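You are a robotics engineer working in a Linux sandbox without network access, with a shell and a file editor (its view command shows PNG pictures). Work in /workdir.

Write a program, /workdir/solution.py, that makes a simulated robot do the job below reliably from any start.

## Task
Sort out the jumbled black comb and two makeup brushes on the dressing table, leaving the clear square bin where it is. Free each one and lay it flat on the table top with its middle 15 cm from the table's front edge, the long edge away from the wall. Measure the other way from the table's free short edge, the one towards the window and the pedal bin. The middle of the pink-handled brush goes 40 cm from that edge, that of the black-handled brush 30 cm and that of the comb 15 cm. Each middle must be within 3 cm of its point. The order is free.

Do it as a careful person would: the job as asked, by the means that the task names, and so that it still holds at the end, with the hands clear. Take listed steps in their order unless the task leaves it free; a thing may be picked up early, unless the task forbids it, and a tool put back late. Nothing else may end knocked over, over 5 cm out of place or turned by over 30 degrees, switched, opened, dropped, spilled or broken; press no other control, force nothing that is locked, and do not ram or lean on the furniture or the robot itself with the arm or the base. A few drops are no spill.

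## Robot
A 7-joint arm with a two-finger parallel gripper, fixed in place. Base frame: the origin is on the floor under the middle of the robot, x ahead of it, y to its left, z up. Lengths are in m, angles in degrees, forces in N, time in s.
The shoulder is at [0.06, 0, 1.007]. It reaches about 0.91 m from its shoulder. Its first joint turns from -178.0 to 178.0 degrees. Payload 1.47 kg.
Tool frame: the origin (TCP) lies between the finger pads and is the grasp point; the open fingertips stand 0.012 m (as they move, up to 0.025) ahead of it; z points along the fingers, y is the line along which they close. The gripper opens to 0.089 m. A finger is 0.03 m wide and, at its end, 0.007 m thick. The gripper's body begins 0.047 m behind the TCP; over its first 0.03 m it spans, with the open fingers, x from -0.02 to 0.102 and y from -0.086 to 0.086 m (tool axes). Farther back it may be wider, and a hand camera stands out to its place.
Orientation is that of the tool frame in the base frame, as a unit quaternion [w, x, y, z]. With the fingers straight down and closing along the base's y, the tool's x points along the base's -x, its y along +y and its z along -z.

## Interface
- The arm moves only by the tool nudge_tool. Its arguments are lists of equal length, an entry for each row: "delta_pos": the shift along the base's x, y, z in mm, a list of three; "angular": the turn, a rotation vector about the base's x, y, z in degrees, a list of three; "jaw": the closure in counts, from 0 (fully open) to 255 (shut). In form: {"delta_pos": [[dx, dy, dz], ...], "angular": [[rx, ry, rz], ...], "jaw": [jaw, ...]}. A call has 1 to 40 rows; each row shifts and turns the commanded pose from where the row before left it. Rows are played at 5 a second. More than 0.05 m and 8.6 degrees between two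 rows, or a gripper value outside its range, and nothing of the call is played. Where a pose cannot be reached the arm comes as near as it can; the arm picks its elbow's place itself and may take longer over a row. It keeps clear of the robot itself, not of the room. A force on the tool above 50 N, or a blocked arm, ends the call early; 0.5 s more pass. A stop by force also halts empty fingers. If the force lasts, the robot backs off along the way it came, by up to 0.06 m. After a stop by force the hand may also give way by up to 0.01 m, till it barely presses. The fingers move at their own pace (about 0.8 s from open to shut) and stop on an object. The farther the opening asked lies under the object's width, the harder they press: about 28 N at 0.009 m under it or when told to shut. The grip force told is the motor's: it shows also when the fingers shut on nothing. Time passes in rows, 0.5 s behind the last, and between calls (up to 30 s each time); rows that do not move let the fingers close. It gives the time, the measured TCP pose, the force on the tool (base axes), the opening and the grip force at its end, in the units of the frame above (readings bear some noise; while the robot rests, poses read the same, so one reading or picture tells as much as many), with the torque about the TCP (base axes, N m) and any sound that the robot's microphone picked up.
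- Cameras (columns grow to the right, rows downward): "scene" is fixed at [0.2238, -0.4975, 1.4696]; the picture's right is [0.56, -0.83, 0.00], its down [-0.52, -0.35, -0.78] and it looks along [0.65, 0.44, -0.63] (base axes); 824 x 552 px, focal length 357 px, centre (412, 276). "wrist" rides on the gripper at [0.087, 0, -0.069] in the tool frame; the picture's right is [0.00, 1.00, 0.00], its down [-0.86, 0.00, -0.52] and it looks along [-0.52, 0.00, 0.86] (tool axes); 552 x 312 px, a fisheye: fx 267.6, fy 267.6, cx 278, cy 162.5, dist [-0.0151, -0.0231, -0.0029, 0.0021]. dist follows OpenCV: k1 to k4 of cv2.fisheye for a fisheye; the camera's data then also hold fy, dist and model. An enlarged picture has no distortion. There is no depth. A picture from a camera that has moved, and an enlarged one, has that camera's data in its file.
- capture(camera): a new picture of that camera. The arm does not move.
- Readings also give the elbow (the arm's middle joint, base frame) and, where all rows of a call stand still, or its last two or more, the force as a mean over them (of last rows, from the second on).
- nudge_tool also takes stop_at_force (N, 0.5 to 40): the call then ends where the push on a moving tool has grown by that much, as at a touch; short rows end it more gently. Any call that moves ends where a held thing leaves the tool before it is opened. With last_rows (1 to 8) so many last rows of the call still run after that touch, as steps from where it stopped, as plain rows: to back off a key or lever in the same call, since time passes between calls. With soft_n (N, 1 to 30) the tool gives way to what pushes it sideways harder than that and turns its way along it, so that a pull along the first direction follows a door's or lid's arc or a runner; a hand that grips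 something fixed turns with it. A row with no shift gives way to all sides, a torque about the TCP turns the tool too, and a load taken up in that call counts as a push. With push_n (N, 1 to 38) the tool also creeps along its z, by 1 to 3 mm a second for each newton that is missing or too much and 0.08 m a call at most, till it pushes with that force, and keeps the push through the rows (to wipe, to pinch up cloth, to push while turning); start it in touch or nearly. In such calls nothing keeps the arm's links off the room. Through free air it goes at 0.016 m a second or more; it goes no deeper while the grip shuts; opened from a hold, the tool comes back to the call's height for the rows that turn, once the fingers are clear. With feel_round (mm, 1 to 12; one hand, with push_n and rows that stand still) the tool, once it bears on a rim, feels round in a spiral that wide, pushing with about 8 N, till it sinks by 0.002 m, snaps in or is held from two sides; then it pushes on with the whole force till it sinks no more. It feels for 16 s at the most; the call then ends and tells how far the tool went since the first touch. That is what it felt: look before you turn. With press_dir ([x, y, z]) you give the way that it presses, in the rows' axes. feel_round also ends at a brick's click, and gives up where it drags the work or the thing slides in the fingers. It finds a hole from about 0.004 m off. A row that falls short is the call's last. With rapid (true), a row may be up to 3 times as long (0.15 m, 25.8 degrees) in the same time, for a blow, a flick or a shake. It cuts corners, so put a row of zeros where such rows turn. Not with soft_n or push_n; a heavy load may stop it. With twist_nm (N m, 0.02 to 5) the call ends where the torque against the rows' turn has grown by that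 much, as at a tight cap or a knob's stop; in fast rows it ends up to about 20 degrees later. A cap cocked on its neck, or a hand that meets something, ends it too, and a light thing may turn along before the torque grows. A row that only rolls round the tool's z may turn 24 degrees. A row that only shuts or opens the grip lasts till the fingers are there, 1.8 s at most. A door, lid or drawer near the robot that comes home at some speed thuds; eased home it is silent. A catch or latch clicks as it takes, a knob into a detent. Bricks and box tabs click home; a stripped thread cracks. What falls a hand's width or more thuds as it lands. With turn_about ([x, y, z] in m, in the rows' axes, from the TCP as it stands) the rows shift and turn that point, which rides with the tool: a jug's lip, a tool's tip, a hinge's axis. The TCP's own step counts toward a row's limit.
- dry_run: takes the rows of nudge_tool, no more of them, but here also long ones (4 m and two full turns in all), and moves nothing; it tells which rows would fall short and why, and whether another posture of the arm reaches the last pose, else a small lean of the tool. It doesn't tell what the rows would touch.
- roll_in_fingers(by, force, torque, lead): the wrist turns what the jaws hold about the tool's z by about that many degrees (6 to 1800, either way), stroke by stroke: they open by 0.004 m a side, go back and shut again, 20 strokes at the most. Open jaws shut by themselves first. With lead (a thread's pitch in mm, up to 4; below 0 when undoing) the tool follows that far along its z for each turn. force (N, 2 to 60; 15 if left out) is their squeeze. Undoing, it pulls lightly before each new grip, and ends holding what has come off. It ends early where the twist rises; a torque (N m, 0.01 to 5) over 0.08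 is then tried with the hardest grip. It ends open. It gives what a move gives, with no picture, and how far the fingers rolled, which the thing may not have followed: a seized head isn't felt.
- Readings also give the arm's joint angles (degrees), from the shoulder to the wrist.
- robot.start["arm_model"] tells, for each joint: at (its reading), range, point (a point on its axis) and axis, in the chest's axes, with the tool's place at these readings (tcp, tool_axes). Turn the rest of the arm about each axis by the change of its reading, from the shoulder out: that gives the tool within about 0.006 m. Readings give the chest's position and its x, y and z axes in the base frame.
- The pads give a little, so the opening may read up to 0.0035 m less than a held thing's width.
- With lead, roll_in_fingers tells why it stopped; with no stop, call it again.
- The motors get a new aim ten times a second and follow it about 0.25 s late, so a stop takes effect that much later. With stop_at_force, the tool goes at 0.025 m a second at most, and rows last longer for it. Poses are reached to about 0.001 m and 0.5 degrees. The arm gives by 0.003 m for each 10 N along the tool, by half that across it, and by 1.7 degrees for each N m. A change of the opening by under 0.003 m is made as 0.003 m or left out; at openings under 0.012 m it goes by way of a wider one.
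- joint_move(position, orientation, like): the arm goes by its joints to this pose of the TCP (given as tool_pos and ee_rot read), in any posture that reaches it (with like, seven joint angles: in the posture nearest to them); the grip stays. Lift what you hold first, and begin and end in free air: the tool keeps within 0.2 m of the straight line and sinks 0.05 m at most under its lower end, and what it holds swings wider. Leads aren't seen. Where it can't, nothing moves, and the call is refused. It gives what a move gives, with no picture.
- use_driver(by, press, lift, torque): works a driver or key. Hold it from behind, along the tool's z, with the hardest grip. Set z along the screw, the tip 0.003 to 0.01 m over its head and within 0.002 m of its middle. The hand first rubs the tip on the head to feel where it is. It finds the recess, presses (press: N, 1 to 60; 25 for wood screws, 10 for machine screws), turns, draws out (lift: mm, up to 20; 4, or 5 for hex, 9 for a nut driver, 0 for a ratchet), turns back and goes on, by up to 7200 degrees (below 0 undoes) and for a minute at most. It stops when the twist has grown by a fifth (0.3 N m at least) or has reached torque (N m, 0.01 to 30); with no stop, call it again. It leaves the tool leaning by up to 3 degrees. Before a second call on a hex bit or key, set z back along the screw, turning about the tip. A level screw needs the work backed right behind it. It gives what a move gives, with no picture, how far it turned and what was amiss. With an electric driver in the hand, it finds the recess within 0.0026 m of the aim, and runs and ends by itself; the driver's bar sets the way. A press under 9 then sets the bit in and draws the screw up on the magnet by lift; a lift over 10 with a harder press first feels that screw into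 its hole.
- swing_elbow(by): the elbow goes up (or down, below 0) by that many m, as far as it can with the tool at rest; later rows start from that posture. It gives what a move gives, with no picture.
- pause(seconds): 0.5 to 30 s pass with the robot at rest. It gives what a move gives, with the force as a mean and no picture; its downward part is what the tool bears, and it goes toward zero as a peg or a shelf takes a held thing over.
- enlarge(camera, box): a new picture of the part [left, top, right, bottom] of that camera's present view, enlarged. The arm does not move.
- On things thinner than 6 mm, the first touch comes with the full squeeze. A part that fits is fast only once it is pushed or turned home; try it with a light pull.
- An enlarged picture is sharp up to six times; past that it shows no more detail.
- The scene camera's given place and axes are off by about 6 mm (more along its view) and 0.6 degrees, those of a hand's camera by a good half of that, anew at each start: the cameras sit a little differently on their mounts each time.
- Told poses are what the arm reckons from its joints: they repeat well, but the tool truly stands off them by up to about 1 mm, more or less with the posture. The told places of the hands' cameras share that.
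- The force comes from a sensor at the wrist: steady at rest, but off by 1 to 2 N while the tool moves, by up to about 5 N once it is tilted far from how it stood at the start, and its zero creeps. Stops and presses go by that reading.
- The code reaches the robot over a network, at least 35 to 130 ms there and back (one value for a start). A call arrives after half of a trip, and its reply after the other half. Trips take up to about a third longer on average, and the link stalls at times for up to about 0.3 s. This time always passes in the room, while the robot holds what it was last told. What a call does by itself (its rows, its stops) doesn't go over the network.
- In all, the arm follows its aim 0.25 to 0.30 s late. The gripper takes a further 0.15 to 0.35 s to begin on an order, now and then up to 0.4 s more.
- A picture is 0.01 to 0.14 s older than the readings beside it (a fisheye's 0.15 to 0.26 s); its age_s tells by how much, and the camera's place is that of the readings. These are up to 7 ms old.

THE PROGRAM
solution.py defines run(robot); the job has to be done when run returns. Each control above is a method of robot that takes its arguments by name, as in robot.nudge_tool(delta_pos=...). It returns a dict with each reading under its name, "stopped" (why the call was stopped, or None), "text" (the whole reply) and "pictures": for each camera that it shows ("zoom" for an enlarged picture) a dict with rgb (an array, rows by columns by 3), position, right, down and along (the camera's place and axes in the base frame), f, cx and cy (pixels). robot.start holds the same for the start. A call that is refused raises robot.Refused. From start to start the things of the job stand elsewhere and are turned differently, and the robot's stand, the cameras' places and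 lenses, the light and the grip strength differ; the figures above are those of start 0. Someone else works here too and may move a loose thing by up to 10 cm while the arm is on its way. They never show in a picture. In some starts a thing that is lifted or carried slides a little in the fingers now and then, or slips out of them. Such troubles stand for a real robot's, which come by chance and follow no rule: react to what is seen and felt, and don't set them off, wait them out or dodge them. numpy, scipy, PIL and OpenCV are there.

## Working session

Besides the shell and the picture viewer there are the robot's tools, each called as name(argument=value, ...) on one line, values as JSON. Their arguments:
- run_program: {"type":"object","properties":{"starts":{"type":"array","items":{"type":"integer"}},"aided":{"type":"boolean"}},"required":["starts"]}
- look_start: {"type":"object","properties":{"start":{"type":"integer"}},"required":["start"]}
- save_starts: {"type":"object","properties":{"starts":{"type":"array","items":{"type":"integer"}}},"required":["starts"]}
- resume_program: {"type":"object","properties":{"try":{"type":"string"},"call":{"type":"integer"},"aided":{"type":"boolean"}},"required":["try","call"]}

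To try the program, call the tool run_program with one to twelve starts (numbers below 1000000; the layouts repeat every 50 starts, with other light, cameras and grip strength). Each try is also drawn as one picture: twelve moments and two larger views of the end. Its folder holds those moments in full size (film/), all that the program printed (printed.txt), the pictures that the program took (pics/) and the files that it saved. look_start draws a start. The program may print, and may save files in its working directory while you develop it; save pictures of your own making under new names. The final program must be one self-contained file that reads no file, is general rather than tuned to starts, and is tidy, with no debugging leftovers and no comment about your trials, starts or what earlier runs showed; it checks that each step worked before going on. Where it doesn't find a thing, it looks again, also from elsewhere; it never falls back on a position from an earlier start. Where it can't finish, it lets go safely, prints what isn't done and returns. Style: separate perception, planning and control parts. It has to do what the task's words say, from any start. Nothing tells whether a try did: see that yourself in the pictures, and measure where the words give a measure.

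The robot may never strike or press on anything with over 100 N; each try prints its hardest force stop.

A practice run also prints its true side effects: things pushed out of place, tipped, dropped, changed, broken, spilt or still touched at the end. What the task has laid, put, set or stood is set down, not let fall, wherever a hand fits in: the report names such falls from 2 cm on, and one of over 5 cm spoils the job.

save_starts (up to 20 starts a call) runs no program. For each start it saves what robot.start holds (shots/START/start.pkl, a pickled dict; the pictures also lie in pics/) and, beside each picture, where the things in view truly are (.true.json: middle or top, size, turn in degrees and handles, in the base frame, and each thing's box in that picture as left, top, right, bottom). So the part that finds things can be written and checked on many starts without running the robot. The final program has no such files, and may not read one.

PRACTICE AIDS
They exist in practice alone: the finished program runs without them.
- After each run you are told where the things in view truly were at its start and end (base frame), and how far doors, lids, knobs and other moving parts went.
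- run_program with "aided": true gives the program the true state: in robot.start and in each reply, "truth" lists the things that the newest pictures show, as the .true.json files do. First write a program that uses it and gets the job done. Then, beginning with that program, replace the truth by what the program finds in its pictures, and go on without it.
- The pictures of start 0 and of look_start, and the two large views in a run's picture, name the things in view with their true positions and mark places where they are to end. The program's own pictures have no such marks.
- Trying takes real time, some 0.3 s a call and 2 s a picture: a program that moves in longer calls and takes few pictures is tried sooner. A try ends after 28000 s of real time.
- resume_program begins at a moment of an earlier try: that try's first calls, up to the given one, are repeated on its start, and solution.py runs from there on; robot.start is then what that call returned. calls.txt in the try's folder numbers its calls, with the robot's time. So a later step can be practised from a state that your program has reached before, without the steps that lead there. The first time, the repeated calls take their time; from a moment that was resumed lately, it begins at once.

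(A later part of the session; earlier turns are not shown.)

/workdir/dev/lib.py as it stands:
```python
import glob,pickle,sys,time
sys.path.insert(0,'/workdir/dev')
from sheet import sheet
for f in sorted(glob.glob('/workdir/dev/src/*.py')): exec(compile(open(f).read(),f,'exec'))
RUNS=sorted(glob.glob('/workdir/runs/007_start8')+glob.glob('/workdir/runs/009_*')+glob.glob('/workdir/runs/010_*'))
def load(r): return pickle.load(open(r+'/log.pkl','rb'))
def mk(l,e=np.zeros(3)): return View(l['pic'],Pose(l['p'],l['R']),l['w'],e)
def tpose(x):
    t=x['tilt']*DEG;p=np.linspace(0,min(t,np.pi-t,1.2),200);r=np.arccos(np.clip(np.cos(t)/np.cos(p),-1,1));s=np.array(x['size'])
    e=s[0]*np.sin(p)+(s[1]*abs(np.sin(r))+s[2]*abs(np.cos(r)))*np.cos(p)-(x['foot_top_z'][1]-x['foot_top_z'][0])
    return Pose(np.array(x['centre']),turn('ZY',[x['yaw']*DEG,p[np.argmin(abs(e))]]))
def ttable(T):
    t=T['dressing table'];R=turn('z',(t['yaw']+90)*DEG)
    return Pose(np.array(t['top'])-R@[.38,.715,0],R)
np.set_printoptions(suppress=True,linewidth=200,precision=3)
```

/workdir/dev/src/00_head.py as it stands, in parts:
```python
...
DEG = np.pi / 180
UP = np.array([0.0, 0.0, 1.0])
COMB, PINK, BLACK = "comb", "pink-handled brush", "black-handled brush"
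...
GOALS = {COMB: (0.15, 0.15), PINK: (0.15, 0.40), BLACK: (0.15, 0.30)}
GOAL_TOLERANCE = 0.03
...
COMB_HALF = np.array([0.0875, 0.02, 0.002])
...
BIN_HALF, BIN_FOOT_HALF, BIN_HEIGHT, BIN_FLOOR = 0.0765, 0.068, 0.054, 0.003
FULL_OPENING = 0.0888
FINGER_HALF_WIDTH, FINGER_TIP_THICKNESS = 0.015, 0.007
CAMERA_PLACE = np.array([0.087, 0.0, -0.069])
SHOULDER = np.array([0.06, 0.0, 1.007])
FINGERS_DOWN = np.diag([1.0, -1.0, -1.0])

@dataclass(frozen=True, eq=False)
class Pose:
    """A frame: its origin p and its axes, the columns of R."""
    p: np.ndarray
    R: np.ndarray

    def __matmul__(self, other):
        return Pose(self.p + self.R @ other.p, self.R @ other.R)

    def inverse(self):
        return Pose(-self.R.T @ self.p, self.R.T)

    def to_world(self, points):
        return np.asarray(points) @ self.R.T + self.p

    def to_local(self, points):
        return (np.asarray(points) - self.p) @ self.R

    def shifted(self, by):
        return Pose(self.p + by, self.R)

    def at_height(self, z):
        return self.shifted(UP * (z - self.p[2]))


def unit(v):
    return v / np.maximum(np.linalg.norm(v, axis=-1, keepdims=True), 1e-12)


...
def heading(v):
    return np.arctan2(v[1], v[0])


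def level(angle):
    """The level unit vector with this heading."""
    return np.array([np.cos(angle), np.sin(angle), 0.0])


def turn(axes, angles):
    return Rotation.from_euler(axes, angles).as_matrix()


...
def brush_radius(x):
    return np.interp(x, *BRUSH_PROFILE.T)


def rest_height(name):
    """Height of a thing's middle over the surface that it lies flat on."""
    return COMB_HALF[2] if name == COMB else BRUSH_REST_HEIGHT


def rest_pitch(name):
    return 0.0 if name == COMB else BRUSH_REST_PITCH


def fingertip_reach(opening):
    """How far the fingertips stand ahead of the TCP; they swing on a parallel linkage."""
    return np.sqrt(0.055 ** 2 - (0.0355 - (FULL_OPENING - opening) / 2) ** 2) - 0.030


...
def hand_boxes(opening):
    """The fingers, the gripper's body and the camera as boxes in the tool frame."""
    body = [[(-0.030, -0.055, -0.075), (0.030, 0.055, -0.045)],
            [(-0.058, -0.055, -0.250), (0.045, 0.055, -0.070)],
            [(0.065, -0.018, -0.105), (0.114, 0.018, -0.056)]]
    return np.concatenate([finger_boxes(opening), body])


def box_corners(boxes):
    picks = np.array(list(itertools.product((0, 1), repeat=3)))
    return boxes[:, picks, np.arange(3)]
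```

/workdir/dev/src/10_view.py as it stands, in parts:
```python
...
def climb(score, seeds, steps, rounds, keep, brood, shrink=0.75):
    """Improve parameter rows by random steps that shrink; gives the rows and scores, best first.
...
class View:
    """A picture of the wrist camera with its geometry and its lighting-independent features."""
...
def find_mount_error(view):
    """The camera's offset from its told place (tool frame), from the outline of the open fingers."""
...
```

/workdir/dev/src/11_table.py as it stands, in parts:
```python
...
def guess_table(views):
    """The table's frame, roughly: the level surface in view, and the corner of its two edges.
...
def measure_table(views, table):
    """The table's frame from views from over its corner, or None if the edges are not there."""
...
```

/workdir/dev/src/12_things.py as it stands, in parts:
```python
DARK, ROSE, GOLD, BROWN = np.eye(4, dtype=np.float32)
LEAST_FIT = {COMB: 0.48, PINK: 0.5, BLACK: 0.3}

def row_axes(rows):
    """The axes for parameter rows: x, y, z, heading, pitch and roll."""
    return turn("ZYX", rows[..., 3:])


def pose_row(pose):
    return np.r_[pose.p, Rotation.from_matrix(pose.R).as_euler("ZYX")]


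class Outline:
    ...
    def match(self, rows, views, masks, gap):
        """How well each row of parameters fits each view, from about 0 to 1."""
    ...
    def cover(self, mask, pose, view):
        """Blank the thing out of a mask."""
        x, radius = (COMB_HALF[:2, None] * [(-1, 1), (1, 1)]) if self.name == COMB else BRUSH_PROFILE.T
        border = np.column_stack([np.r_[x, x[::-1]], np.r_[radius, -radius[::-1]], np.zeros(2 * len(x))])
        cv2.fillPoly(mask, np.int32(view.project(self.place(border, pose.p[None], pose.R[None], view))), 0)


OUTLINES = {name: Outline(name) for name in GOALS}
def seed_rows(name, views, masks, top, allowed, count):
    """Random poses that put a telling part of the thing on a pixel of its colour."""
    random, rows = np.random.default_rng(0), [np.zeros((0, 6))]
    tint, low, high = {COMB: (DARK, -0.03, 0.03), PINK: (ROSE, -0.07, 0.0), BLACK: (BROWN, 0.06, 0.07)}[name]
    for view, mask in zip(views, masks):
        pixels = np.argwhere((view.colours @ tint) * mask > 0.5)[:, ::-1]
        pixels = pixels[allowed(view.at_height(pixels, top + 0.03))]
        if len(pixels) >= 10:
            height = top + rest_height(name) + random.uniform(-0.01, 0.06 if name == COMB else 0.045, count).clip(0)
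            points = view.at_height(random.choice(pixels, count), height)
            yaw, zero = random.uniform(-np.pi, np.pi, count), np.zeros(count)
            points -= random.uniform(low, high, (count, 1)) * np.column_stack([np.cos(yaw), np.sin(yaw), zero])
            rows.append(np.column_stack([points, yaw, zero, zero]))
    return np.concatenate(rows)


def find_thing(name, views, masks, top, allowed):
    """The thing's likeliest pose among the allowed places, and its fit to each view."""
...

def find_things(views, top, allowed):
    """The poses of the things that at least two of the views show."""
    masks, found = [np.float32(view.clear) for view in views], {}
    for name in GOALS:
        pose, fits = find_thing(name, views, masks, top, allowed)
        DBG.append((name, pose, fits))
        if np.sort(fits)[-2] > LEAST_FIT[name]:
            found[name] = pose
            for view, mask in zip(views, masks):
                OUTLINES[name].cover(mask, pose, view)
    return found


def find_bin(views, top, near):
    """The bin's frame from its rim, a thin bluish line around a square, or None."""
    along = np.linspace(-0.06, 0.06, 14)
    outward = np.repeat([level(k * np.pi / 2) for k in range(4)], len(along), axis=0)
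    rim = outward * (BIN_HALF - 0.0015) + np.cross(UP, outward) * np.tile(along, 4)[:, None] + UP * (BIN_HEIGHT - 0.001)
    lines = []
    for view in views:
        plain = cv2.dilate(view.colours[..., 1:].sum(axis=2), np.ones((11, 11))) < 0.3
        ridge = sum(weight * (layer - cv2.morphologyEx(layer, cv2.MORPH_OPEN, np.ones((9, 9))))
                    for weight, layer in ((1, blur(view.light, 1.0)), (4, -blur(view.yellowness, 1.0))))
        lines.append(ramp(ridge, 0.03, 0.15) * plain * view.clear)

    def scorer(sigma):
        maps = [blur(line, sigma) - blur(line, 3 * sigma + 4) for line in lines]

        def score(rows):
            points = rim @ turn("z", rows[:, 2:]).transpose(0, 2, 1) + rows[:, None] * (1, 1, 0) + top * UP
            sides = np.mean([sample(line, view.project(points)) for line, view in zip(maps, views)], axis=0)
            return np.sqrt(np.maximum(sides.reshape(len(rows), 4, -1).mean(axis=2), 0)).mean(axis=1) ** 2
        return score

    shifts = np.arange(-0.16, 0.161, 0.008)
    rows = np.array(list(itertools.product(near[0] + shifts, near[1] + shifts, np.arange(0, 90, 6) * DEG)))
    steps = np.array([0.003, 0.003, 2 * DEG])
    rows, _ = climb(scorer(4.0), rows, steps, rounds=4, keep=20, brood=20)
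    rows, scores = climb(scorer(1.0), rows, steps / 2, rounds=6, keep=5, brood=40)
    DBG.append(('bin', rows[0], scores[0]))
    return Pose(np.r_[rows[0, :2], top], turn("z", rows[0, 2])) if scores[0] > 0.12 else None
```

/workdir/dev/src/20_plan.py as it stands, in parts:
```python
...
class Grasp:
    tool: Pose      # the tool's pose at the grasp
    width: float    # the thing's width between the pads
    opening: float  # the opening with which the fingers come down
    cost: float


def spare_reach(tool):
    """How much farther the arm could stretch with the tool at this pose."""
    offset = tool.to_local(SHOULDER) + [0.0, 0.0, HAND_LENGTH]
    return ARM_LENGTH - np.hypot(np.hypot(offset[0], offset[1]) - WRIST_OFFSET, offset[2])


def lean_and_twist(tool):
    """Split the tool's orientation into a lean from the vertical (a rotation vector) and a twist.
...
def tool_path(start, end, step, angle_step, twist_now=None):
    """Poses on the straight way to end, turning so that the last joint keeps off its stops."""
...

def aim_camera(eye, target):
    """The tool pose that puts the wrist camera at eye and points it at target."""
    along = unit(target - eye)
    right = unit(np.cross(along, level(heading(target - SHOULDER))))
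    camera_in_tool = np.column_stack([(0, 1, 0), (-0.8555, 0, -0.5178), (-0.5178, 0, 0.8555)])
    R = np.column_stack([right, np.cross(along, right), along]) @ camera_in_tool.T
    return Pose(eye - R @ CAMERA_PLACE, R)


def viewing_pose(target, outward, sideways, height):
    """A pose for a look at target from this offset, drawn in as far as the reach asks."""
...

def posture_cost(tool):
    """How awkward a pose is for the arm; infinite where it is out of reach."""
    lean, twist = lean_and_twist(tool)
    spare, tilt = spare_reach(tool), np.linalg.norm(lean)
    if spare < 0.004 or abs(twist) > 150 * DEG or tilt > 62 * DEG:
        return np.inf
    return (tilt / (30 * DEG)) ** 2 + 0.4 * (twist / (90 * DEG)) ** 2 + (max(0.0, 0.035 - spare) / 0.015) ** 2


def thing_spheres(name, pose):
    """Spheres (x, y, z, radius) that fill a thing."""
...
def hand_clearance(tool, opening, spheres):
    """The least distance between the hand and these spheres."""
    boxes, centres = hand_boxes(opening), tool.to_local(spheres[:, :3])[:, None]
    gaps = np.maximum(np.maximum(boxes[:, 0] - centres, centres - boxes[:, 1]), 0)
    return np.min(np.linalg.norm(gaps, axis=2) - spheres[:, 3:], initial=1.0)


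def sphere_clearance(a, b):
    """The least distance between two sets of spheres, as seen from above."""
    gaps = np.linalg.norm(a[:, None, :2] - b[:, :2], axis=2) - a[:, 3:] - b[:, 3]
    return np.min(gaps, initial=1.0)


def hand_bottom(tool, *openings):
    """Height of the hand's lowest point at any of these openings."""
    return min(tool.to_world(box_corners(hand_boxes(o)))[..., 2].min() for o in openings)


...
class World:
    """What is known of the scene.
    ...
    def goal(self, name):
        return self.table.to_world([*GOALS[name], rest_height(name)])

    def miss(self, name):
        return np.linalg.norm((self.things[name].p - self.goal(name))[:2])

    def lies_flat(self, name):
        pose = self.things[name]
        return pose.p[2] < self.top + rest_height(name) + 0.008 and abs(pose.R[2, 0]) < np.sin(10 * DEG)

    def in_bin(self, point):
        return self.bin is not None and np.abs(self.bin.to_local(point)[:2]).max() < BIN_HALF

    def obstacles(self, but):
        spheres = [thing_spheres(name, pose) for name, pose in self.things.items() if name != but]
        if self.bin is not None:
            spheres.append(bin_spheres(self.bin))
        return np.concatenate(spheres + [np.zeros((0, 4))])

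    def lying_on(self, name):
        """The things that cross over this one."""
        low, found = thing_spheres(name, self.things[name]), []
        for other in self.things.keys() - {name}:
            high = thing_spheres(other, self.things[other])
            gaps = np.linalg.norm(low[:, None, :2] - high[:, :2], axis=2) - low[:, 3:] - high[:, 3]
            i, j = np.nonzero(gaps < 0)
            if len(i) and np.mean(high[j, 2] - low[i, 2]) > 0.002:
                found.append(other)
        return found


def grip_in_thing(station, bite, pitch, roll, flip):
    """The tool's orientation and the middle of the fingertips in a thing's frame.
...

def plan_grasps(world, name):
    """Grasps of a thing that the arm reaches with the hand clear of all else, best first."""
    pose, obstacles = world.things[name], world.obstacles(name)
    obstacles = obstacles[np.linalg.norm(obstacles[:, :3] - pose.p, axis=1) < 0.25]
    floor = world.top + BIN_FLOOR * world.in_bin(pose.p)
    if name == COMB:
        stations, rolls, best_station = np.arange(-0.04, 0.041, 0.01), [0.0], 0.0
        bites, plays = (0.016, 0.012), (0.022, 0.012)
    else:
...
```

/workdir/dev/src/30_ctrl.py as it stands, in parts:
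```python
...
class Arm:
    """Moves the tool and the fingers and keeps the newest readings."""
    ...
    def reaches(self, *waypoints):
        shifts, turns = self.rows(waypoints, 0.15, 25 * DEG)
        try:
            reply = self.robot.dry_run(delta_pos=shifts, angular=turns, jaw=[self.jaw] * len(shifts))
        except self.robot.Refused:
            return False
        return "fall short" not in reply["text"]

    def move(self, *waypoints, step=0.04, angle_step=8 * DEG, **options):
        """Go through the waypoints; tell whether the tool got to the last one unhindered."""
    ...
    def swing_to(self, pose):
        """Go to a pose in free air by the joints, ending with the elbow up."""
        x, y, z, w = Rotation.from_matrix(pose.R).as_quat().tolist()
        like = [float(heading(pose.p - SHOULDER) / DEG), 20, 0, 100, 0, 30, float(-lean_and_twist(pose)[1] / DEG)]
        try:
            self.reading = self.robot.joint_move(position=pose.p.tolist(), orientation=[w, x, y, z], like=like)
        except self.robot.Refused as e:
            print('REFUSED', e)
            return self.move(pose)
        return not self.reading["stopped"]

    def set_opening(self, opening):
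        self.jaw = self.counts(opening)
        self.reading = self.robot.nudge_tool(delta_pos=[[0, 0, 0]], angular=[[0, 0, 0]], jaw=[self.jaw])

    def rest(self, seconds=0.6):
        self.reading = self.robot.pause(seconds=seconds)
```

```bash
cd /workdir/dev; python3 - <<'E'
s=open('src/12_things.py').read()
a=s.index('def find_things');b=s.index('def find_bin')
s=s[:a]+'''def find_things(views, top, allowed):
    """The poses of the things that at least two of the views show.

    The surest is taken first and blanked out, so that no part of it passes for another thing.
    """
    masks, found = [np.float32(view.clear) for view in views], {}
    while len(found) < len(GOALS):
        guesses = {name: find_thing(name, views, masks, top, allowed) for name in GOALS if name not in found}
        margins = {name: np.sort(fits)[-2] - LEAST_FIT[name] for name, (_, fits) in guesses.items()}
        name = max(margins, key=margins.get)
        DBG.extend((n, *guesses[n]) for n in guesses if n == name or margins[name] < 0)
        if margins[name] < 0:
            break
        found[name] = settled(name, guesses[name][0], top)
        for view, mask in zip(views, masks):
            OUTLINES[name].cover(mask, found[name], view)
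    return found


def settled(name, pose, top):
    """The pose, put exactly at rest on the table top if it is nearly so."""
    _, _, z, yaw, pitch, _ = pose_row(pose)
    if z > top + rest_height(name) + 0.002 or abs(pitch - rest_pitch(name)) > 3 * DEG:
        return pose
    return Pose(pose.p, turn("ZY", [yaw, rest_pitch(name)])).at_height(top + rest_height(name))


def shows_at(view, name, pose):
    """Whether a picture shows the thing within a few millimetres of this pose."""
    outline, mask, row = OUTLINES[name], np.float32(view.clear), pose_row(pose)
    rows, fits = climb(lambda rows: outline.match(rows, [view], [mask], 0.004)[0], np.tile(row, (4, 1)),
                       np.array([0.008, 0.008, 0, 0.06, 0, 0]), rounds=8, keep=4, brood=60)
    along, across, _ = np.abs(pose.to_local(rows[0, :3]))
    DBG.append(('shows', name, fits[0], along, across, rows[0, 3] - row[3]))
    return fits[0] > 0.35 and along < 0.012 and across < 0.006 and abs(rows[0, 3] - row[3]) < 8 * DEG


'''+s[b:]
s=s.replace("""            yaw, zero = random.uniform(-np.pi, np.pi, count), np.zeros(count)
            points -= random.uniform(low, high, (count, 1)) * np.column_stack([np.cos(yaw), np.sin(yaw), zero])
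            rows.append(np.column_stack([points, yaw, zero, zero]))
""","""            pitch = random.normal(0, 0.35, count) * (random.random(count) < 0.5)
            row = np.column_stack([points, random.uniform(-np.pi, np.pi, count), pitch, np.zeros(count)])
            row[:, :3] -= random.uniform(low, high, (count, 1)) * row_axes(row)[..., 0]
            rows.append(row)
""").replace("{COMB: 0.48, PINK: 0.5, BLACK: 0.3}","{COMB: 0.45, PINK: 0.5, BLACK: 0.33}")
open('src/12_things.py','w').write(s)

s=open('src/20_plan.py').read()
a=s.index('def aim_camera');b=s.index('def posture_cost')
s=s[:a]+'''def viewing_pose(target, distance, lean, twist=0.0):
    """The tool pose that points the camera at target, leaning outward by more if the reach asks it."""
    bearing = heading(target - SHOULDER)
    for angle in np.arange(lean, 80 * DEG, 2 * DEG):
        R = turn("ZYZ", [bearing, -angle, twist]) @ FINGERS_DOWN
        tool = Pose(target - R @ (CAMERA_PLACE + distance * CAMERA_AXIS), R)
        if spare_reach(tool) > 0.025:
            break
    return tool


def close_viewing_poses(target, distance):
    """Three poses whose views of target are well apart in both directions."""
    middle = viewing_pose(target, distance, 18 * DEG)
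    lean = min(np.linalg.norm(lean_and_twist(middle)[0]) + 12 * DEG, 60 * DEG)
    return [viewing_pose(target, distance, lean, twist * DEG) for twist in (-45, 45)] + [middle]


'''+s[b:]
s=s.replace('''    cost: float
''','''    by_touch: bool  # whether the fingertips have to feel for the surface under the thing
    cost: float
''')
s=s.replace('''        return pose.p[2] < self.top + rest_height(name) + 0.008 and abs(pose.R[2, 0]) < np.sin(10 * DEG)
''','''        return (pose.p[2] < self.top + rest_height(name) + 0.005
                and abs(pose_row(pose)[4] - rest_pitch(name)) < 5 * DEG)

    def is_laid(self, name, tolerance):
        return name in self.things and self.miss(name) < tolerance and self.lies_flat(name)
''')
s=s.replace("def obstacles(self, but):","def obstacles(self, but=None):")
a=s.index('def plan_grasps')
s=s[:a]+'''def grasp_choices(name):
    """Ways to take a thing: its width there, the fingertips' pose in its frame, and a cost."""
    if name == COMB:
        stations, best_station, rolls = np.arange(-0.07, 0.071, 0.01), 0.0, [0.0]
        bites = {0.013: 0.0, 0.009: 1.5, 0.005: 4.0, COMB_HALF[2]: 8.0}
    else:
        stations, best_station, rolls = np.arange(-0.065, 0.026, 0.01), -0.012, np.arange(-30, 31, 10) * DEG
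        bites = {0.013: 0.0, 0.008: 0.6, 0.005: 3.0}
    for station, pitch, roll, flip, bite in itertools.product(
            stations, np.arange(-40, 51, 5) * DEG, rolls, (0, np.pi), bites):
        under_pads = station + np.array([-0.01, 0.0, 0.01])
        width = 2 * (COMB_HALF[1] if name == COMB else brush_radius(under_pads).max())
        cost = (((station - best_station) / 0.03) ** 2 + (pitch / (15 * DEG + 25 * bite)) ** 2
                + (roll / (25 * DEG)) ** 2 + bites[bite])
        yield width, grip_in_thing(station, bite, pitch, roll, flip), cost


def plan_grasps(world, name, failed):
    """Grasps that the arm reaches with the hand clear of all else, best first.

    Grasps like the failed ones come late.
    """
    pose, obstacles = world.things[name], world.obstacles(name)
    obstacles = obstacles[np.linalg.norm(obstacles[:, :3] - pose.p, axis=1) < 0.25]
    grasps = []
    for width, grip, cost in grasp_choices(name):
        tips = pose @ grip
        tool = tips.shifted(-tips.R[:, 2] * fingertip_reach(width))
        if spare_reach(tool) < 0 or not np.isfinite(cost := cost + posture_cost(tool)):
            continue
        cost += sum(3.0 for other in failed if np.linalg.norm(other.tool.p - tool.p) < 0.012)
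        floor = world.top + BIN_FLOOR * world.in_bin(tips.p)
        for play, play_cost in ((0.022, 0.0), (0.014, 1.0), (0.008, 4.0)):
            room_below = hand_bottom(tool, width, width + play) - floor
            if room_below < -0.001:
                continue
            clearance = hand_clearance(tool, width + play, obstacles)
            if clearance > 0.0:
                by_touch = room_below < 0.0015
                tight = (max(0.0, 0.010 - clearance) / 0.004) ** 2 + play_cost + 1.0 * by_touch
                grasps.append(Grasp(tool, width, width + play, by_touch, cost + tight))
            if clearance > 0.007:
                break
    return sorted(grasps, key=lambda grasp: grasp.cost)


def plan_lying_poses(world, name):
    """Poses, with their costs, in which a thing lies at its goal and clear of all else.

    Square to the front edge is best, as that leaves the most room between neighbours.
    """
    obstacles, poses = world.obstacles(name), []
    for yaw, aside in itertools.product(np.arange(0, 360, 15) * DEG, (0.0, -0.014, 0.014)):
        lying = Pose(world.goal(name) + aside * world.table.R[:, 1],
                     world.table.R @ turn("ZY", [yaw, rest_pitch(name)]))
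        clearance = level_gaps(thing_spheres(name, lying), obstacles).min(initial=1.0)
        if clearance > 0.003:
            poses.append((6 * abs(np.sin(yaw)) + 5.0 * bool(aside) + (max(0.0, 0.02 - clearance) / 0.007) ** 2, lying))
    return sorted(poses, key=lambda pose: pose[0])


def plan_transfers(world, name, failed):
    """Ways to take a thing and lay it at its goal, best first."""
    lying_poses, obstacles, transfers = plan_lying_poses(world, name), world.obstacles(name), []
    for grasp in plan_grasps(world, name, failed):
        held = grasp.tool.inverse() @ world.things[name]
        if name != COMB:  # a round thing may be laid with any side up, so with the pads upright
            axis = held.R[:, 0]
            normal = unit(np.cross(axis, [0, 1, 0])) * -np.sign(axis[0])
            held = Pose(held.p, np.column_stack([axis, np.cross(normal, axis), normal]))
        best = None
        for cost, lying in lying_poses:
            if best is not None and grasp.cost + cost > best.cost:
                break
            tool = lying @ held.inverse()
            tool = tool.shifted(UP * max(0.0, world.top - hand_bottom(tool, grasp.width)))
            cost += grasp.cost + posture_cost(tool)
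            if cost < (best.cost if best else np.inf) and hand_clearance(tool, grasp.opening, obstacles) > 0.004:
                best = Transfer(name, grasp, held, tool, lying, cost)
        if best is not None:
            transfers.append(best)
        if len(transfers) >= 80:
            break
    return sorted(transfers, key=lambda transfer: transfer.cost)


def plan_carry(world, transfer):
    """Tool poses from over the grasp to over the goal that keep the load just clear of all else."""
    obstacles = world.obstacles(transfer.name)
    corners = box_corners(hand_boxes(transfer.grasp.width)).reshape(-1, 3)
    load = np.concatenate([thing_spheres(transfer.name, transfer.held), np.pad(corners, ((0, 0), (0, 1)))])
    path = [transfer.grasp.tool] + tool_path(transfer.grasp.tool, transfer.release, 0.018, 5 * DEG)
    heights = []
    for tool in path:
        spheres = np.column_stack([tool.to_world(load[:, :3]), load[:, 3]])
        below = np.where(level_gaps(spheres, obstacles) < 0.03, obstacles[:, 2] + obstacles[:, 3], world.top)
        heights.append(tool.p[2] + 0.02 + np.max(below.max(axis=1, initial=world.top) - spheres[:, 2] + spheres[:, 3]))
    heights[0] = max(heights[0], path[0].p[2] + 0.015)
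    heights = np.maximum.accumulate(heights[::-1])[::-1]
    for i in range(1, len(heights)):
        heights[i] = max(heights[i], heights[i - 1] - 0.012)
    return [tool.at_height(z) for tool, z in zip(path, heights)]


def above(world, tool):
    """The pose straight over this one at which the empty hand is clear of everything."""
    obstacles = world.obstacles()
    highest = np.max(obstacles[:, 2] + obstacles[:, 3], initial=world.top + BIN_HEIGHT)
    return tool.shifted(UP * max(0.05, highest + 0.035 - hand_bottom(tool, 0.02, FULL_OPENING)))

'''
a=s.index('def sphere_clearance');b=s.index('def hand_bottom')
s=s[:a]+'''def level_gaps(a, b):
    """The distances between each sphere of a and each of b, as seen from above."""
    return np.linalg.norm(a[:, None, :2] - b[:, :2], axis=2) - a[:, 3:] - b[:, 3]


'''+s[b:]
s=s.replace("""            gaps = np.linalg.norm(low[:, None, :2] - high[:, :2], axis=2) - low[:, 3:] - high[:, 3]
            i, j = np.nonzero(gaps < 0)
""","""            i, j = np.nonzero(level_gaps(low, high) < 0)
""")
s=s.replace('''def spare_reach''','''@dataclass(frozen=True, eq=False)
class Transfer:
    name: str
    grasp: Grasp
    held: Pose      # the thing's pose in the tool frame
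    release: Pose   # the tool's pose when the thing is let go
    lying: Pose     # the thing's pose afterwards
    cost: float


def spare_reach''')
open('src/20_plan.py','w').write(s)
s=open('src/00_head.py').read()
s=s.replace("CAMERA_PLACE = np.array([0.087, 0.0, -0.069])","CAMERA_PLACE, CAMERA_AXIS = np.array([0.087, 0.0, -0.069]), np.array([-0.518, 0.0, 0.855])")
open('src/00_head.py','w').write(s)
s=open('src/30_ctrl.py').read()
s=s.replace(" as e:\n            print('REFUSED', e)",":")
a=s.index('    def rest(')
s=s[:a]+'''    def holds(self, width):
        """Whether the fingers press on something of about this width."""
        return abs(self.width - width) < 0.006 and self.reading["grasp_force"] > 5

    def feel_down(self, z, force):
        """Creep down towards height z; tell whether something stopped the tool with this force."""
        self.move(self.tool.at_height(z), step=0.001, stop_at_force=force)
        return bool(self.reading["stopped"])

    def rest(self):
        self.reading = self.robot.pause(seconds=0.6)


class Camera:
    """Takes views with the wrist camera while the arm is at rest."""

    def __init__(self, robot, arm):
        self.robot, self.arm = robot, arm
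        self.mount_error = np.zeros(3)
        rows, columns = robot.start["pictures"]["wrist"]["rgb"].shape[:2]
        self.middle_box = [(columns - rows) // 2, 0, (columns + rows) // 2, rows]

    def view(self, enlarged=False):
        self.arm.rest()
        if enlarged:
            picture = self.robot.enlarge(camera="wrist", box=self.middle_box)["pictures"]["zoom"]
        else:
            picture = self.robot.capture(camera="wrist")["pictures"]["wrist"]
        return View(picture, self.arm.tool, self.arm.width, self.mount_error)

    def views_from(self, poses, enlarged=False):
        """A view from each of these tool poses, with the fingers open and so out of the way."""
        if self.arm.jaw > 0:
            self.arm.set_opening(FULL_OPENING)
        views = []
        for pose in poses:
            self.arm.swing_to(pose)
            views.append(self.view(enlarged))
        return views

    def calibrate(self, views):
        """Learn how the camera sits on its mount from these views, and give them corrected."""
        self.mount_error = self.mount_error + np.median([find_mount_error(view) for view in views], axis=0)
        return [View(view.picture, view.tool, view.opening, self.mount_error) for view in views]


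def take(arm, grasp):
    """Come down around a thing and shut the fingers on it; tell whether it is held."""
    if not arm.move(grasp.tool.shifted(0.02 * UP), step=0.004, stop_at_force=5):
        return False
    if grasp.by_touch:
        # The fingertips swing downward as they shut, so they start that much over the surface.
        swing = hand_bottom(grasp.tool, grasp.opening) - hand_bottom(grasp.tool, grasp.width)
        arm.move(grasp.tool.shifted(0.004 * UP), step=0.002, stop_at_force=4)
        arm.feel_down(grasp.tool.p[2] - swing - 0.006, 3)
        arm.move(arm.tool.shifted(UP * max(swing, 0.0005)), step=0.002)
    else:
        arm.move(grasp.tool, step=0.002, stop_at_force=4)
    if arm.tool.p[2] > grasp.tool.p[2] + 0.004:
        return False
    arm.set_opening(max(grasp.width - 0.012, 0.0))
    return arm.holds(grasp.width)


def set_down(arm, z, opening):
    """Lower a held thing until it or the fingertips touch, at about TCP height z, and let go."""
    if arm.tool.p[2] > z + 0.012:
        arm.move(arm.tool.at_height(z + 0.010), step=0.003, stop_at_force=4)
    arm.feel_down(z - 0.008, 3)
    if arm.tool.p[2] > z + 0.005:  # it hangs askew: a little more push brings it level
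        arm.feel_down(z, 6)
    arm.set_opening(arm.width + 0.006)
    arm.set_opening(opening)

'''
open('src/30_ctrl.py','w').write(s)
E
cat > src/40_job.py <<'E'

# ======================================================================================
# The job
# ======================================================================================

CLOSE_ENOUGH = 0.019  # a thing farther from its goal is laid again
MOST_ROUNDS = 24


class Job:
    """Looks, moves the topmost misplaced thing to its goal, and looks again till all lie right."""

    def __init__(self, robot):
        self.arm = Arm(robot)
        self.camera = Camera(robot, self.arm)
        self.world = None
        self.looked_at = None  # the middle of the last close look, while nothing was touched since
        self.doubted = {}      # poses that the look before the grasp did not bear out
        self.failed = {name: [] for name in GOALS}

    def run(self):
        table = self.find_table()
        if table is None:
            return
        self.world = World(table, {})
        for _ in range(MOST_ROUNDS):
            if not self.misplaced():
                self.inspect(np.mean([self.world.goal(name) for name in GOALS], axis=0), distance=0.33)
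                if not self.misplaced():
                    return
            if not self.located() and not self.search():
                return
            self.move_one()

    def misplaced(self):
        return [name for name in GOALS if not self.world.is_laid(name, CLOSE_ENOUGH)]

    def located(self):
        """The misplaced things whose places are known, those on top of the heap first."""
        names = [name for name in self.misplaced() if name in self.world.things]
        return sorted(names, key=lambda name: len(self.world.lying_on(name)))

    def undone(self):
        """Sentences on what is not done."""
        if self.world is None:
            return ["the table's free corner was not found, so nothing was moved"]
        return [f"the {name} was not found" if name not in self.world.things else
                f"the {name} is {100 * self.world.miss(name):.0f} cm from its place"
                + ("" if self.world.lies_flat(name) else " and does not lie flat on the table")
                for name in GOALS if not self.world.is_laid(name, GOAL_TOLERANCE)]

    def find_table(self):
        """Sweep the camera round until the table's corner shows, then measure it from close above."""
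        def sweep(*bearings):
            return self.camera.views_from(
                viewing_pose(SHOULDER + 0.62 * level(bearing * DEG) - 0.25 * UP, 0.54, 42 * DEG) for bearing in bearings)

        views = self.camera.calibrate(sweep(45, 15, -15, -45))
        for more in ((), (-30, 0, 30), (75, 60), (-60, -75)):
            views += sweep(*more)
            guess = guess_table(views)
            if guess is not None:
                poses = [viewing_pose(guess.to_world([0.07, y, 0.0]), 0.38, 31 * DEG) for y in (0.08, 0.27)]
                table = measure_table(self.camera.views_from(poses), guess)
                if table is not None:
                    return table
        return None

    def search(self):
        """Look over the whole table for the missing things; tell whether one was found."""
        table, tried = self.world.table, []

        def allowed(points):
            x, y, _ = table.to_local(points).T
            untried = [np.linalg.norm((points - place)[:, :2], axis=1) > 0.1 for place in tried]
            return np.all([x > -0.03, x < 0.6, y > 0.0, np.linalg.norm(points - SHOULDER, axis=1) < 1.0] + untried, axis=0)

        for depth, stops in ((0.2, (0.3, 0.55, 0.8)), (0.1, (0.9, 0.65, 0.4, 0.15)), (0.35, (0.2, 0.45, 0.7))):
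            views = self.camera.views_from(viewing_pose(table.to_world([depth, y, 0.0]), 0.48, 38 * DEG) for y in stops)
            masks = [np.float32(view.clear) for view in views]
            tried.clear()
            for _ in range(2):
                guesses = [find_thing(name, views, masks, self.world.top, allowed) for name in self.misplaced()]
                DBG.extend(('search', *g) for g in guesses)
                pose, _ = max(guesses, key=lambda guess: guess[1].mean())
                if pose is None:
                    break
                self.inspect(pose.p)
                if self.located() or not self.misplaced():
                    return True
                tried.append(pose.p)
        return False

    def inspect(self, place, distance=0.28):
        """Look closely at a place from three sides and note what is there now."""
        world = self.world
        self.looked_at = np.r_[place[:2], world.top + 0.03]
        views = self.camera.views_from(close_viewing_poses(self.looked_at, distance), enlarged=True)
        found = find_things(views, world.top, lambda points: self.in_sight(points, 0.2))
        world.things = {name: pose for name, pose in world.things.items() if not self.in_sight(pose.p, 0.15)} | found
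        world.bin = find_bin(views, world.top, place) or world.bin

    def in_sight(self, points, radius):
        return self.looked_at is not None and np.linalg.norm((points - self.looked_at)[..., :2], axis=-1) < radius

    def move_one(self):
        """Move the first of the located things that lies free and can be laid at its goal."""
        passed = set()
        for _ in range(2 * len(GOALS)):
            name = next((name for name in self.located() if name not in passed), None)
            if name is None:
                break
            if not self.in_sight(self.world.things[name].p, 0.06):
                self.inspect(self.world.things[name].p)
                continue
            passed.add(name)
            if self.world.lying_on(name):
                continue
            for transfer in plan_transfers(self.world, name, self.failed[name])[:60:4]:
                hover, path = above(self.world, transfer.grasp.tool), plan_carry(self.world, transfer)
                if self.arm.reaches(hover, transfer.grasp.tool, *path[::4], transfer.release):
                    self.looked_at = None
                    return self.carry_out(transfer, hover, path)
        self.looked_at = None

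    def still_there(self, name):
        """Whether the thing is where it was seen, by a last look or else by two close looks."""
        pose, doubted = self.world.things[name], self.doubted.pop(name, None)
        if shows_at(self.camera.view(), name, pose) or doubted and np.linalg.norm(doubted.p - pose.p) < 0.004:
            return True
        self.doubted[name] = pose
        return False

    def carry_out(self, transfer, hover, path):
        """Take a thing, carry it and lay it down; after any mishap, look where it has got to."""
        arm, world, name, grasp = self.arm, self.world, transfer.name, transfer.grasp
        arm.set_opening(grasp.opening)
        if not arm.move(hover) or not self.still_there(name):
            return
        if not take(arm, grasp):
            print(f"The {name} was not gripped; looking again.")
            self.failed[name].append(grasp)
            arm.set_opening(grasp.opening)
            arm.move(arm.tool.at_height(hover.p[2]), step=0.01)
            return
        arrived = (arm.move(path[0], step=0.005, stop_at_force=12) and arm.holds(grasp.width)
                   and arm.move(*path[1:]))
        place = (arm.tool @ transfer.held).p
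        if arm.holds(grasp.width):
            set_down(arm, transfer.release.p[2], grasp.opening)
        else:
            print(f"The {name} slipped out of the fingers; looking for it.")
            arrived = False
            arm.set_opening(grasp.opening)
        del world.things[name]
        arm.move(above(world, arm.tool), step=0.015)
        if arrived and shows_at(self.camera.view(), name, transfer.lying):
            world.things[name] = transfer.lying
        else:
            self.inspect(place)


def run(robot):
    job = Job(robot)
    job.run()
    undone = job.undone()
    print("Not done: " + "; ".join(undone) + "." if undone else "The comb and both brushes lie at their places.")
E
cat > dev_tail.py <<'E'


# ---- development only ----
import pickle, time
DBG=[];LOG=[];_run=run;_out=open('trace.txt','w')
def tr(*a): print(*a,file=_out,flush=True)
def fmt(x):
    if isinstance(x,Pose): r=pose_row(x);return '[%.3f %.3f %.4f y%.0f p%.0f r%.0f]'%(*r[:3],*(r[3:]/DEG))
    if isinstance(x,np.ndarray): return str(x.round(3).tolist() if x.dtype==float else x.astype(float).round(2).tolist())
    if isinstance(x,(float,np.floating)): return '%.3f'%x
    if isinstance(x,tuple): return ' '.join(map(fmt,x))
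    return str(x)
def flush():
    for d in DBG: tr('   ',fmt(d))
    DBG.clear()
def hook(cls,name,after):
    f=getattr(cls,name)
    def g(self,*a,**k):
        r=f(self,*a,**k);after(self,r,*a,**k);return r
    setattr(cls,name,g)
def _v(self,v,*a,**k):
    flush();LOG.append(dict(tag='',pic=v.picture,p=v.tool.p,R=v.tool.R,w=v.opening,e=self.mount_error));tr('view',len(LOG)-1,'t',self.arm.reading['clock'],self.arm.reading['joint angles'])
hook(Camera,'view',_v)
def _m(self,ok,*w,**k):
    flush();r=self.reading;tr('move',k,'t',r['clock'],ok,'z',r['tool_pos'][2],'off',((self.tool.p-w[-1].p)*1e3).round(1),'w',r['width'],r['grasp_force'],r['force'],(r['stopped'] or '')[:60],r.get('sound',''))
hook(Arm,'move',_m)
hook(Arm,'set_opening',lambda s,r,o:tr('jaw %.4f'%o,s.width,s.reading['grasp_force'],s.reading['force'],(s.reading['stopped'] or '')[:60]))
_co=Job.carry_out
def co(self,t,h,p):
    flush();g=t.grasp;tr('TRANSFER',t.name,'cost %.1f %.1f'%(g.cost,t.cost),'held',fmt(t.held.p),fmt(t.held.R[:,0]),'open %.3f'%g.opening,g.by_touch,'spare %.3f %.3f'%(spare_reach(g.tool),spare_reach(t.release)),'clear %.4f'%hand_clearance(g.tool,g.opening,self.world.obstacles(t.name)),'rel z %.4f'%t.release.p[2],'lean',fmt(np.linalg.norm(lean_and_twist(g.tool)[0])/DEG))
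    self.arm.current=t
    return _co(self,t,h,p)
Job.carry_out=co
def _u(self,r):
    flush()
    if self.world: tr('TABLE',fmt(self.world.table),'mount',fmt(self.camera.mount_error))
hook(Job,'undone',_u)
def run(robot):
    try: _run(robot)
    finally: flush();pickle.dump(LOG,open('log.pkl','wb'))
E
cat > build.sh <<'E'
#!/bin/bash
cd /workdir; cat dev/src/*.py dev/dev_tail.py $1 > solution.py; python3 -m py_compile solution.py; rm -rf __pycache__
E
chmod +x build.sh; ./build.sh; echo "DBG=[]" >> lib.py
```

```text
(no output)
```

run_program(starts=[8,11,12])

```text
start 8: the program ran to its end; ended at 192 s after 117 calls; force stops 0; side effects: none; picture: runs/011_start8/film.png
truly, at the start (base frame, m): comb middle [0.868, 0.04, 0.816], turned -10.0 degrees; dressing table top [0.9, 0.19, 0.76], turned -90.0 degrees; makeup brush middle [0.863, 0.052, 0.792], turned -134.0 degrees; makeup brush middle [0.868, 0.05, 0.779], turned -45.0 degrees; lip balm stick cap middle [0.84, 0.41, 0.816], turned -90.0 degrees
truly, at the end (base frame, m): comb middle [0.671, -0.382, 0.762], turned 0.0 degrees; dressing table top [0.9, 0.19, 0.76], turned -90.0 degrees; makeup brush middle [0.672, -0.128, 0.775], turned -179.0 degrees; makeup brush middle [0.671, -0.235, 0.775], turned 1.0 degrees; beauty fridge door middle [1.03, -0.299, 0.902], turned to 0.0 degrees (shut 0.0, open 115.0); beauty fridge switch middle [1.086, -0.354, 1.041], slid to 0.012 (shut 0.0, open 0.012); square bin middle [0.874, 0.055, 0.787], turned -90.0 degrees
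truly, parts that move: kitchen scale tare button slides from 0 (shut) to 2 (open) mm: -0 at the start, -0 to -0 on the way, -0 at the end; beauty fridge door turns from 0 (shut) to 115 (open) degrees: 0 at the start, 0 to 0 on the way, 0 at the end; cleanser bottle pump slides from 0 (shut) to 12 (open) mm: -0 at the start, -0 to -0 on the way, -0 at the end; upper table drawer slides from 0 (shut) to 460 (open) mm: 0 at the start, 0 to 0 on the way, 0 at the end; beauty fridge switch slides from 0 (shut) to 12 (open) mm: 12 at the start, 12 to 12 on the way, 12 at the end
The comb and both brushes lie at their places.

start 11: the program ran to its end; ended at 192 s after 118 calls; force stops 0; side effects: none; picture: runs/011_start11/film.png
truly, at the start (base frame, m): comb middle [0.589, 0.575, 0.816], turned 35.0 degrees; dressing table top [0.537, 0.736, 0.76], turned -45.0 degrees; makeup brush middle [0.576, 0.58, 0.792], turned -89.0 degrees; makeup brush middle [0.582, 0.582, 0.779], turned 0.0 degrees
truly, at the end (base frame, m): comb middle [0.777, 0.169, 0.762], turned 45.0 degrees; dressing table top [0.537, 0.736, 0.76], turned -45.0 degrees; makeup brush middle [0.6, 0.348, 0.775], turned -134.0 degrees; makeup brush middle [0.672, 0.274, 0.776], turned 45.0 degrees; beauty fridge door middle [0.975, 0.482, 0.902], turned to 0.0 degrees (shut 0.0, open 115.0); square bin middle [0.582, 0.582, 0.787], turned -45.0 degrees
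truly, parts that move: kitchen scale tare button slides from 0 (shut) to 2 (open) mm: -0 at the start, -0 to -0 on the way, -0 at the end; beauty fridge door turns from 0 (shut) to 115 (open) degrees: 0 at the start, 0 to 0 on the way, 0 at the end; upper table drawer slides from 0 (shut) to 460 (open) mm: 0 at the start, 0 to 0 on the way, 0 at the end
The comb and both brushes lie at their places.

start 12: the program ran to its end; ended at 187 s after 117 calls; force stops 0; side effects: none; picture: runs/011_start12/film.png
truly, at the start (base frame, m): comb middle [0.452, 0.579, 0.816], turned 35.0 degrees; dressing table top [0.431, 0.771, 0.76], turned -45.0 degrees; makeup brush middle [0.439, 0.584, 0.792], turned -89.0 degrees; makeup brush middle [0.445, 0.586, 0.779], turned 0.0 degrees
truly, at the end (base frame, m): comb middle [0.672, 0.205, 0.762], turned 45.0 degrees; dressing table top [0.431, 0.771, 0.76], turned -45.0 degrees; makeup brush middle [0.496, 0.383, 0.775], turned -133.0 degrees; makeup brush middle [0.566, 0.31, 0.776], turned 46.0 degrees; beauty fridge door middle [0.869, 0.517, 0.902], turned to 0.0 degrees (shut 0.0, open 115.0); square bin middle [0.445, 0.588, 0.787], turned -45.0 degrees
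truly, parts that move: kitchen scale tare button slides from 0 (shut) to 2 (open) mm: -0 at the start, -0 to -0 on the way, -0 at the end; beauty fridge door turns from 0 (shut) to 115 (open) degrees: 0 at the start, 0 to 0 on the way, 0 at the end; upper table drawer slides from 0 (shut) to 460 (open) mm: 0 at the start, 0 to 0 on the way, 0 at the end
The comb and both brushes lie at their places.
```

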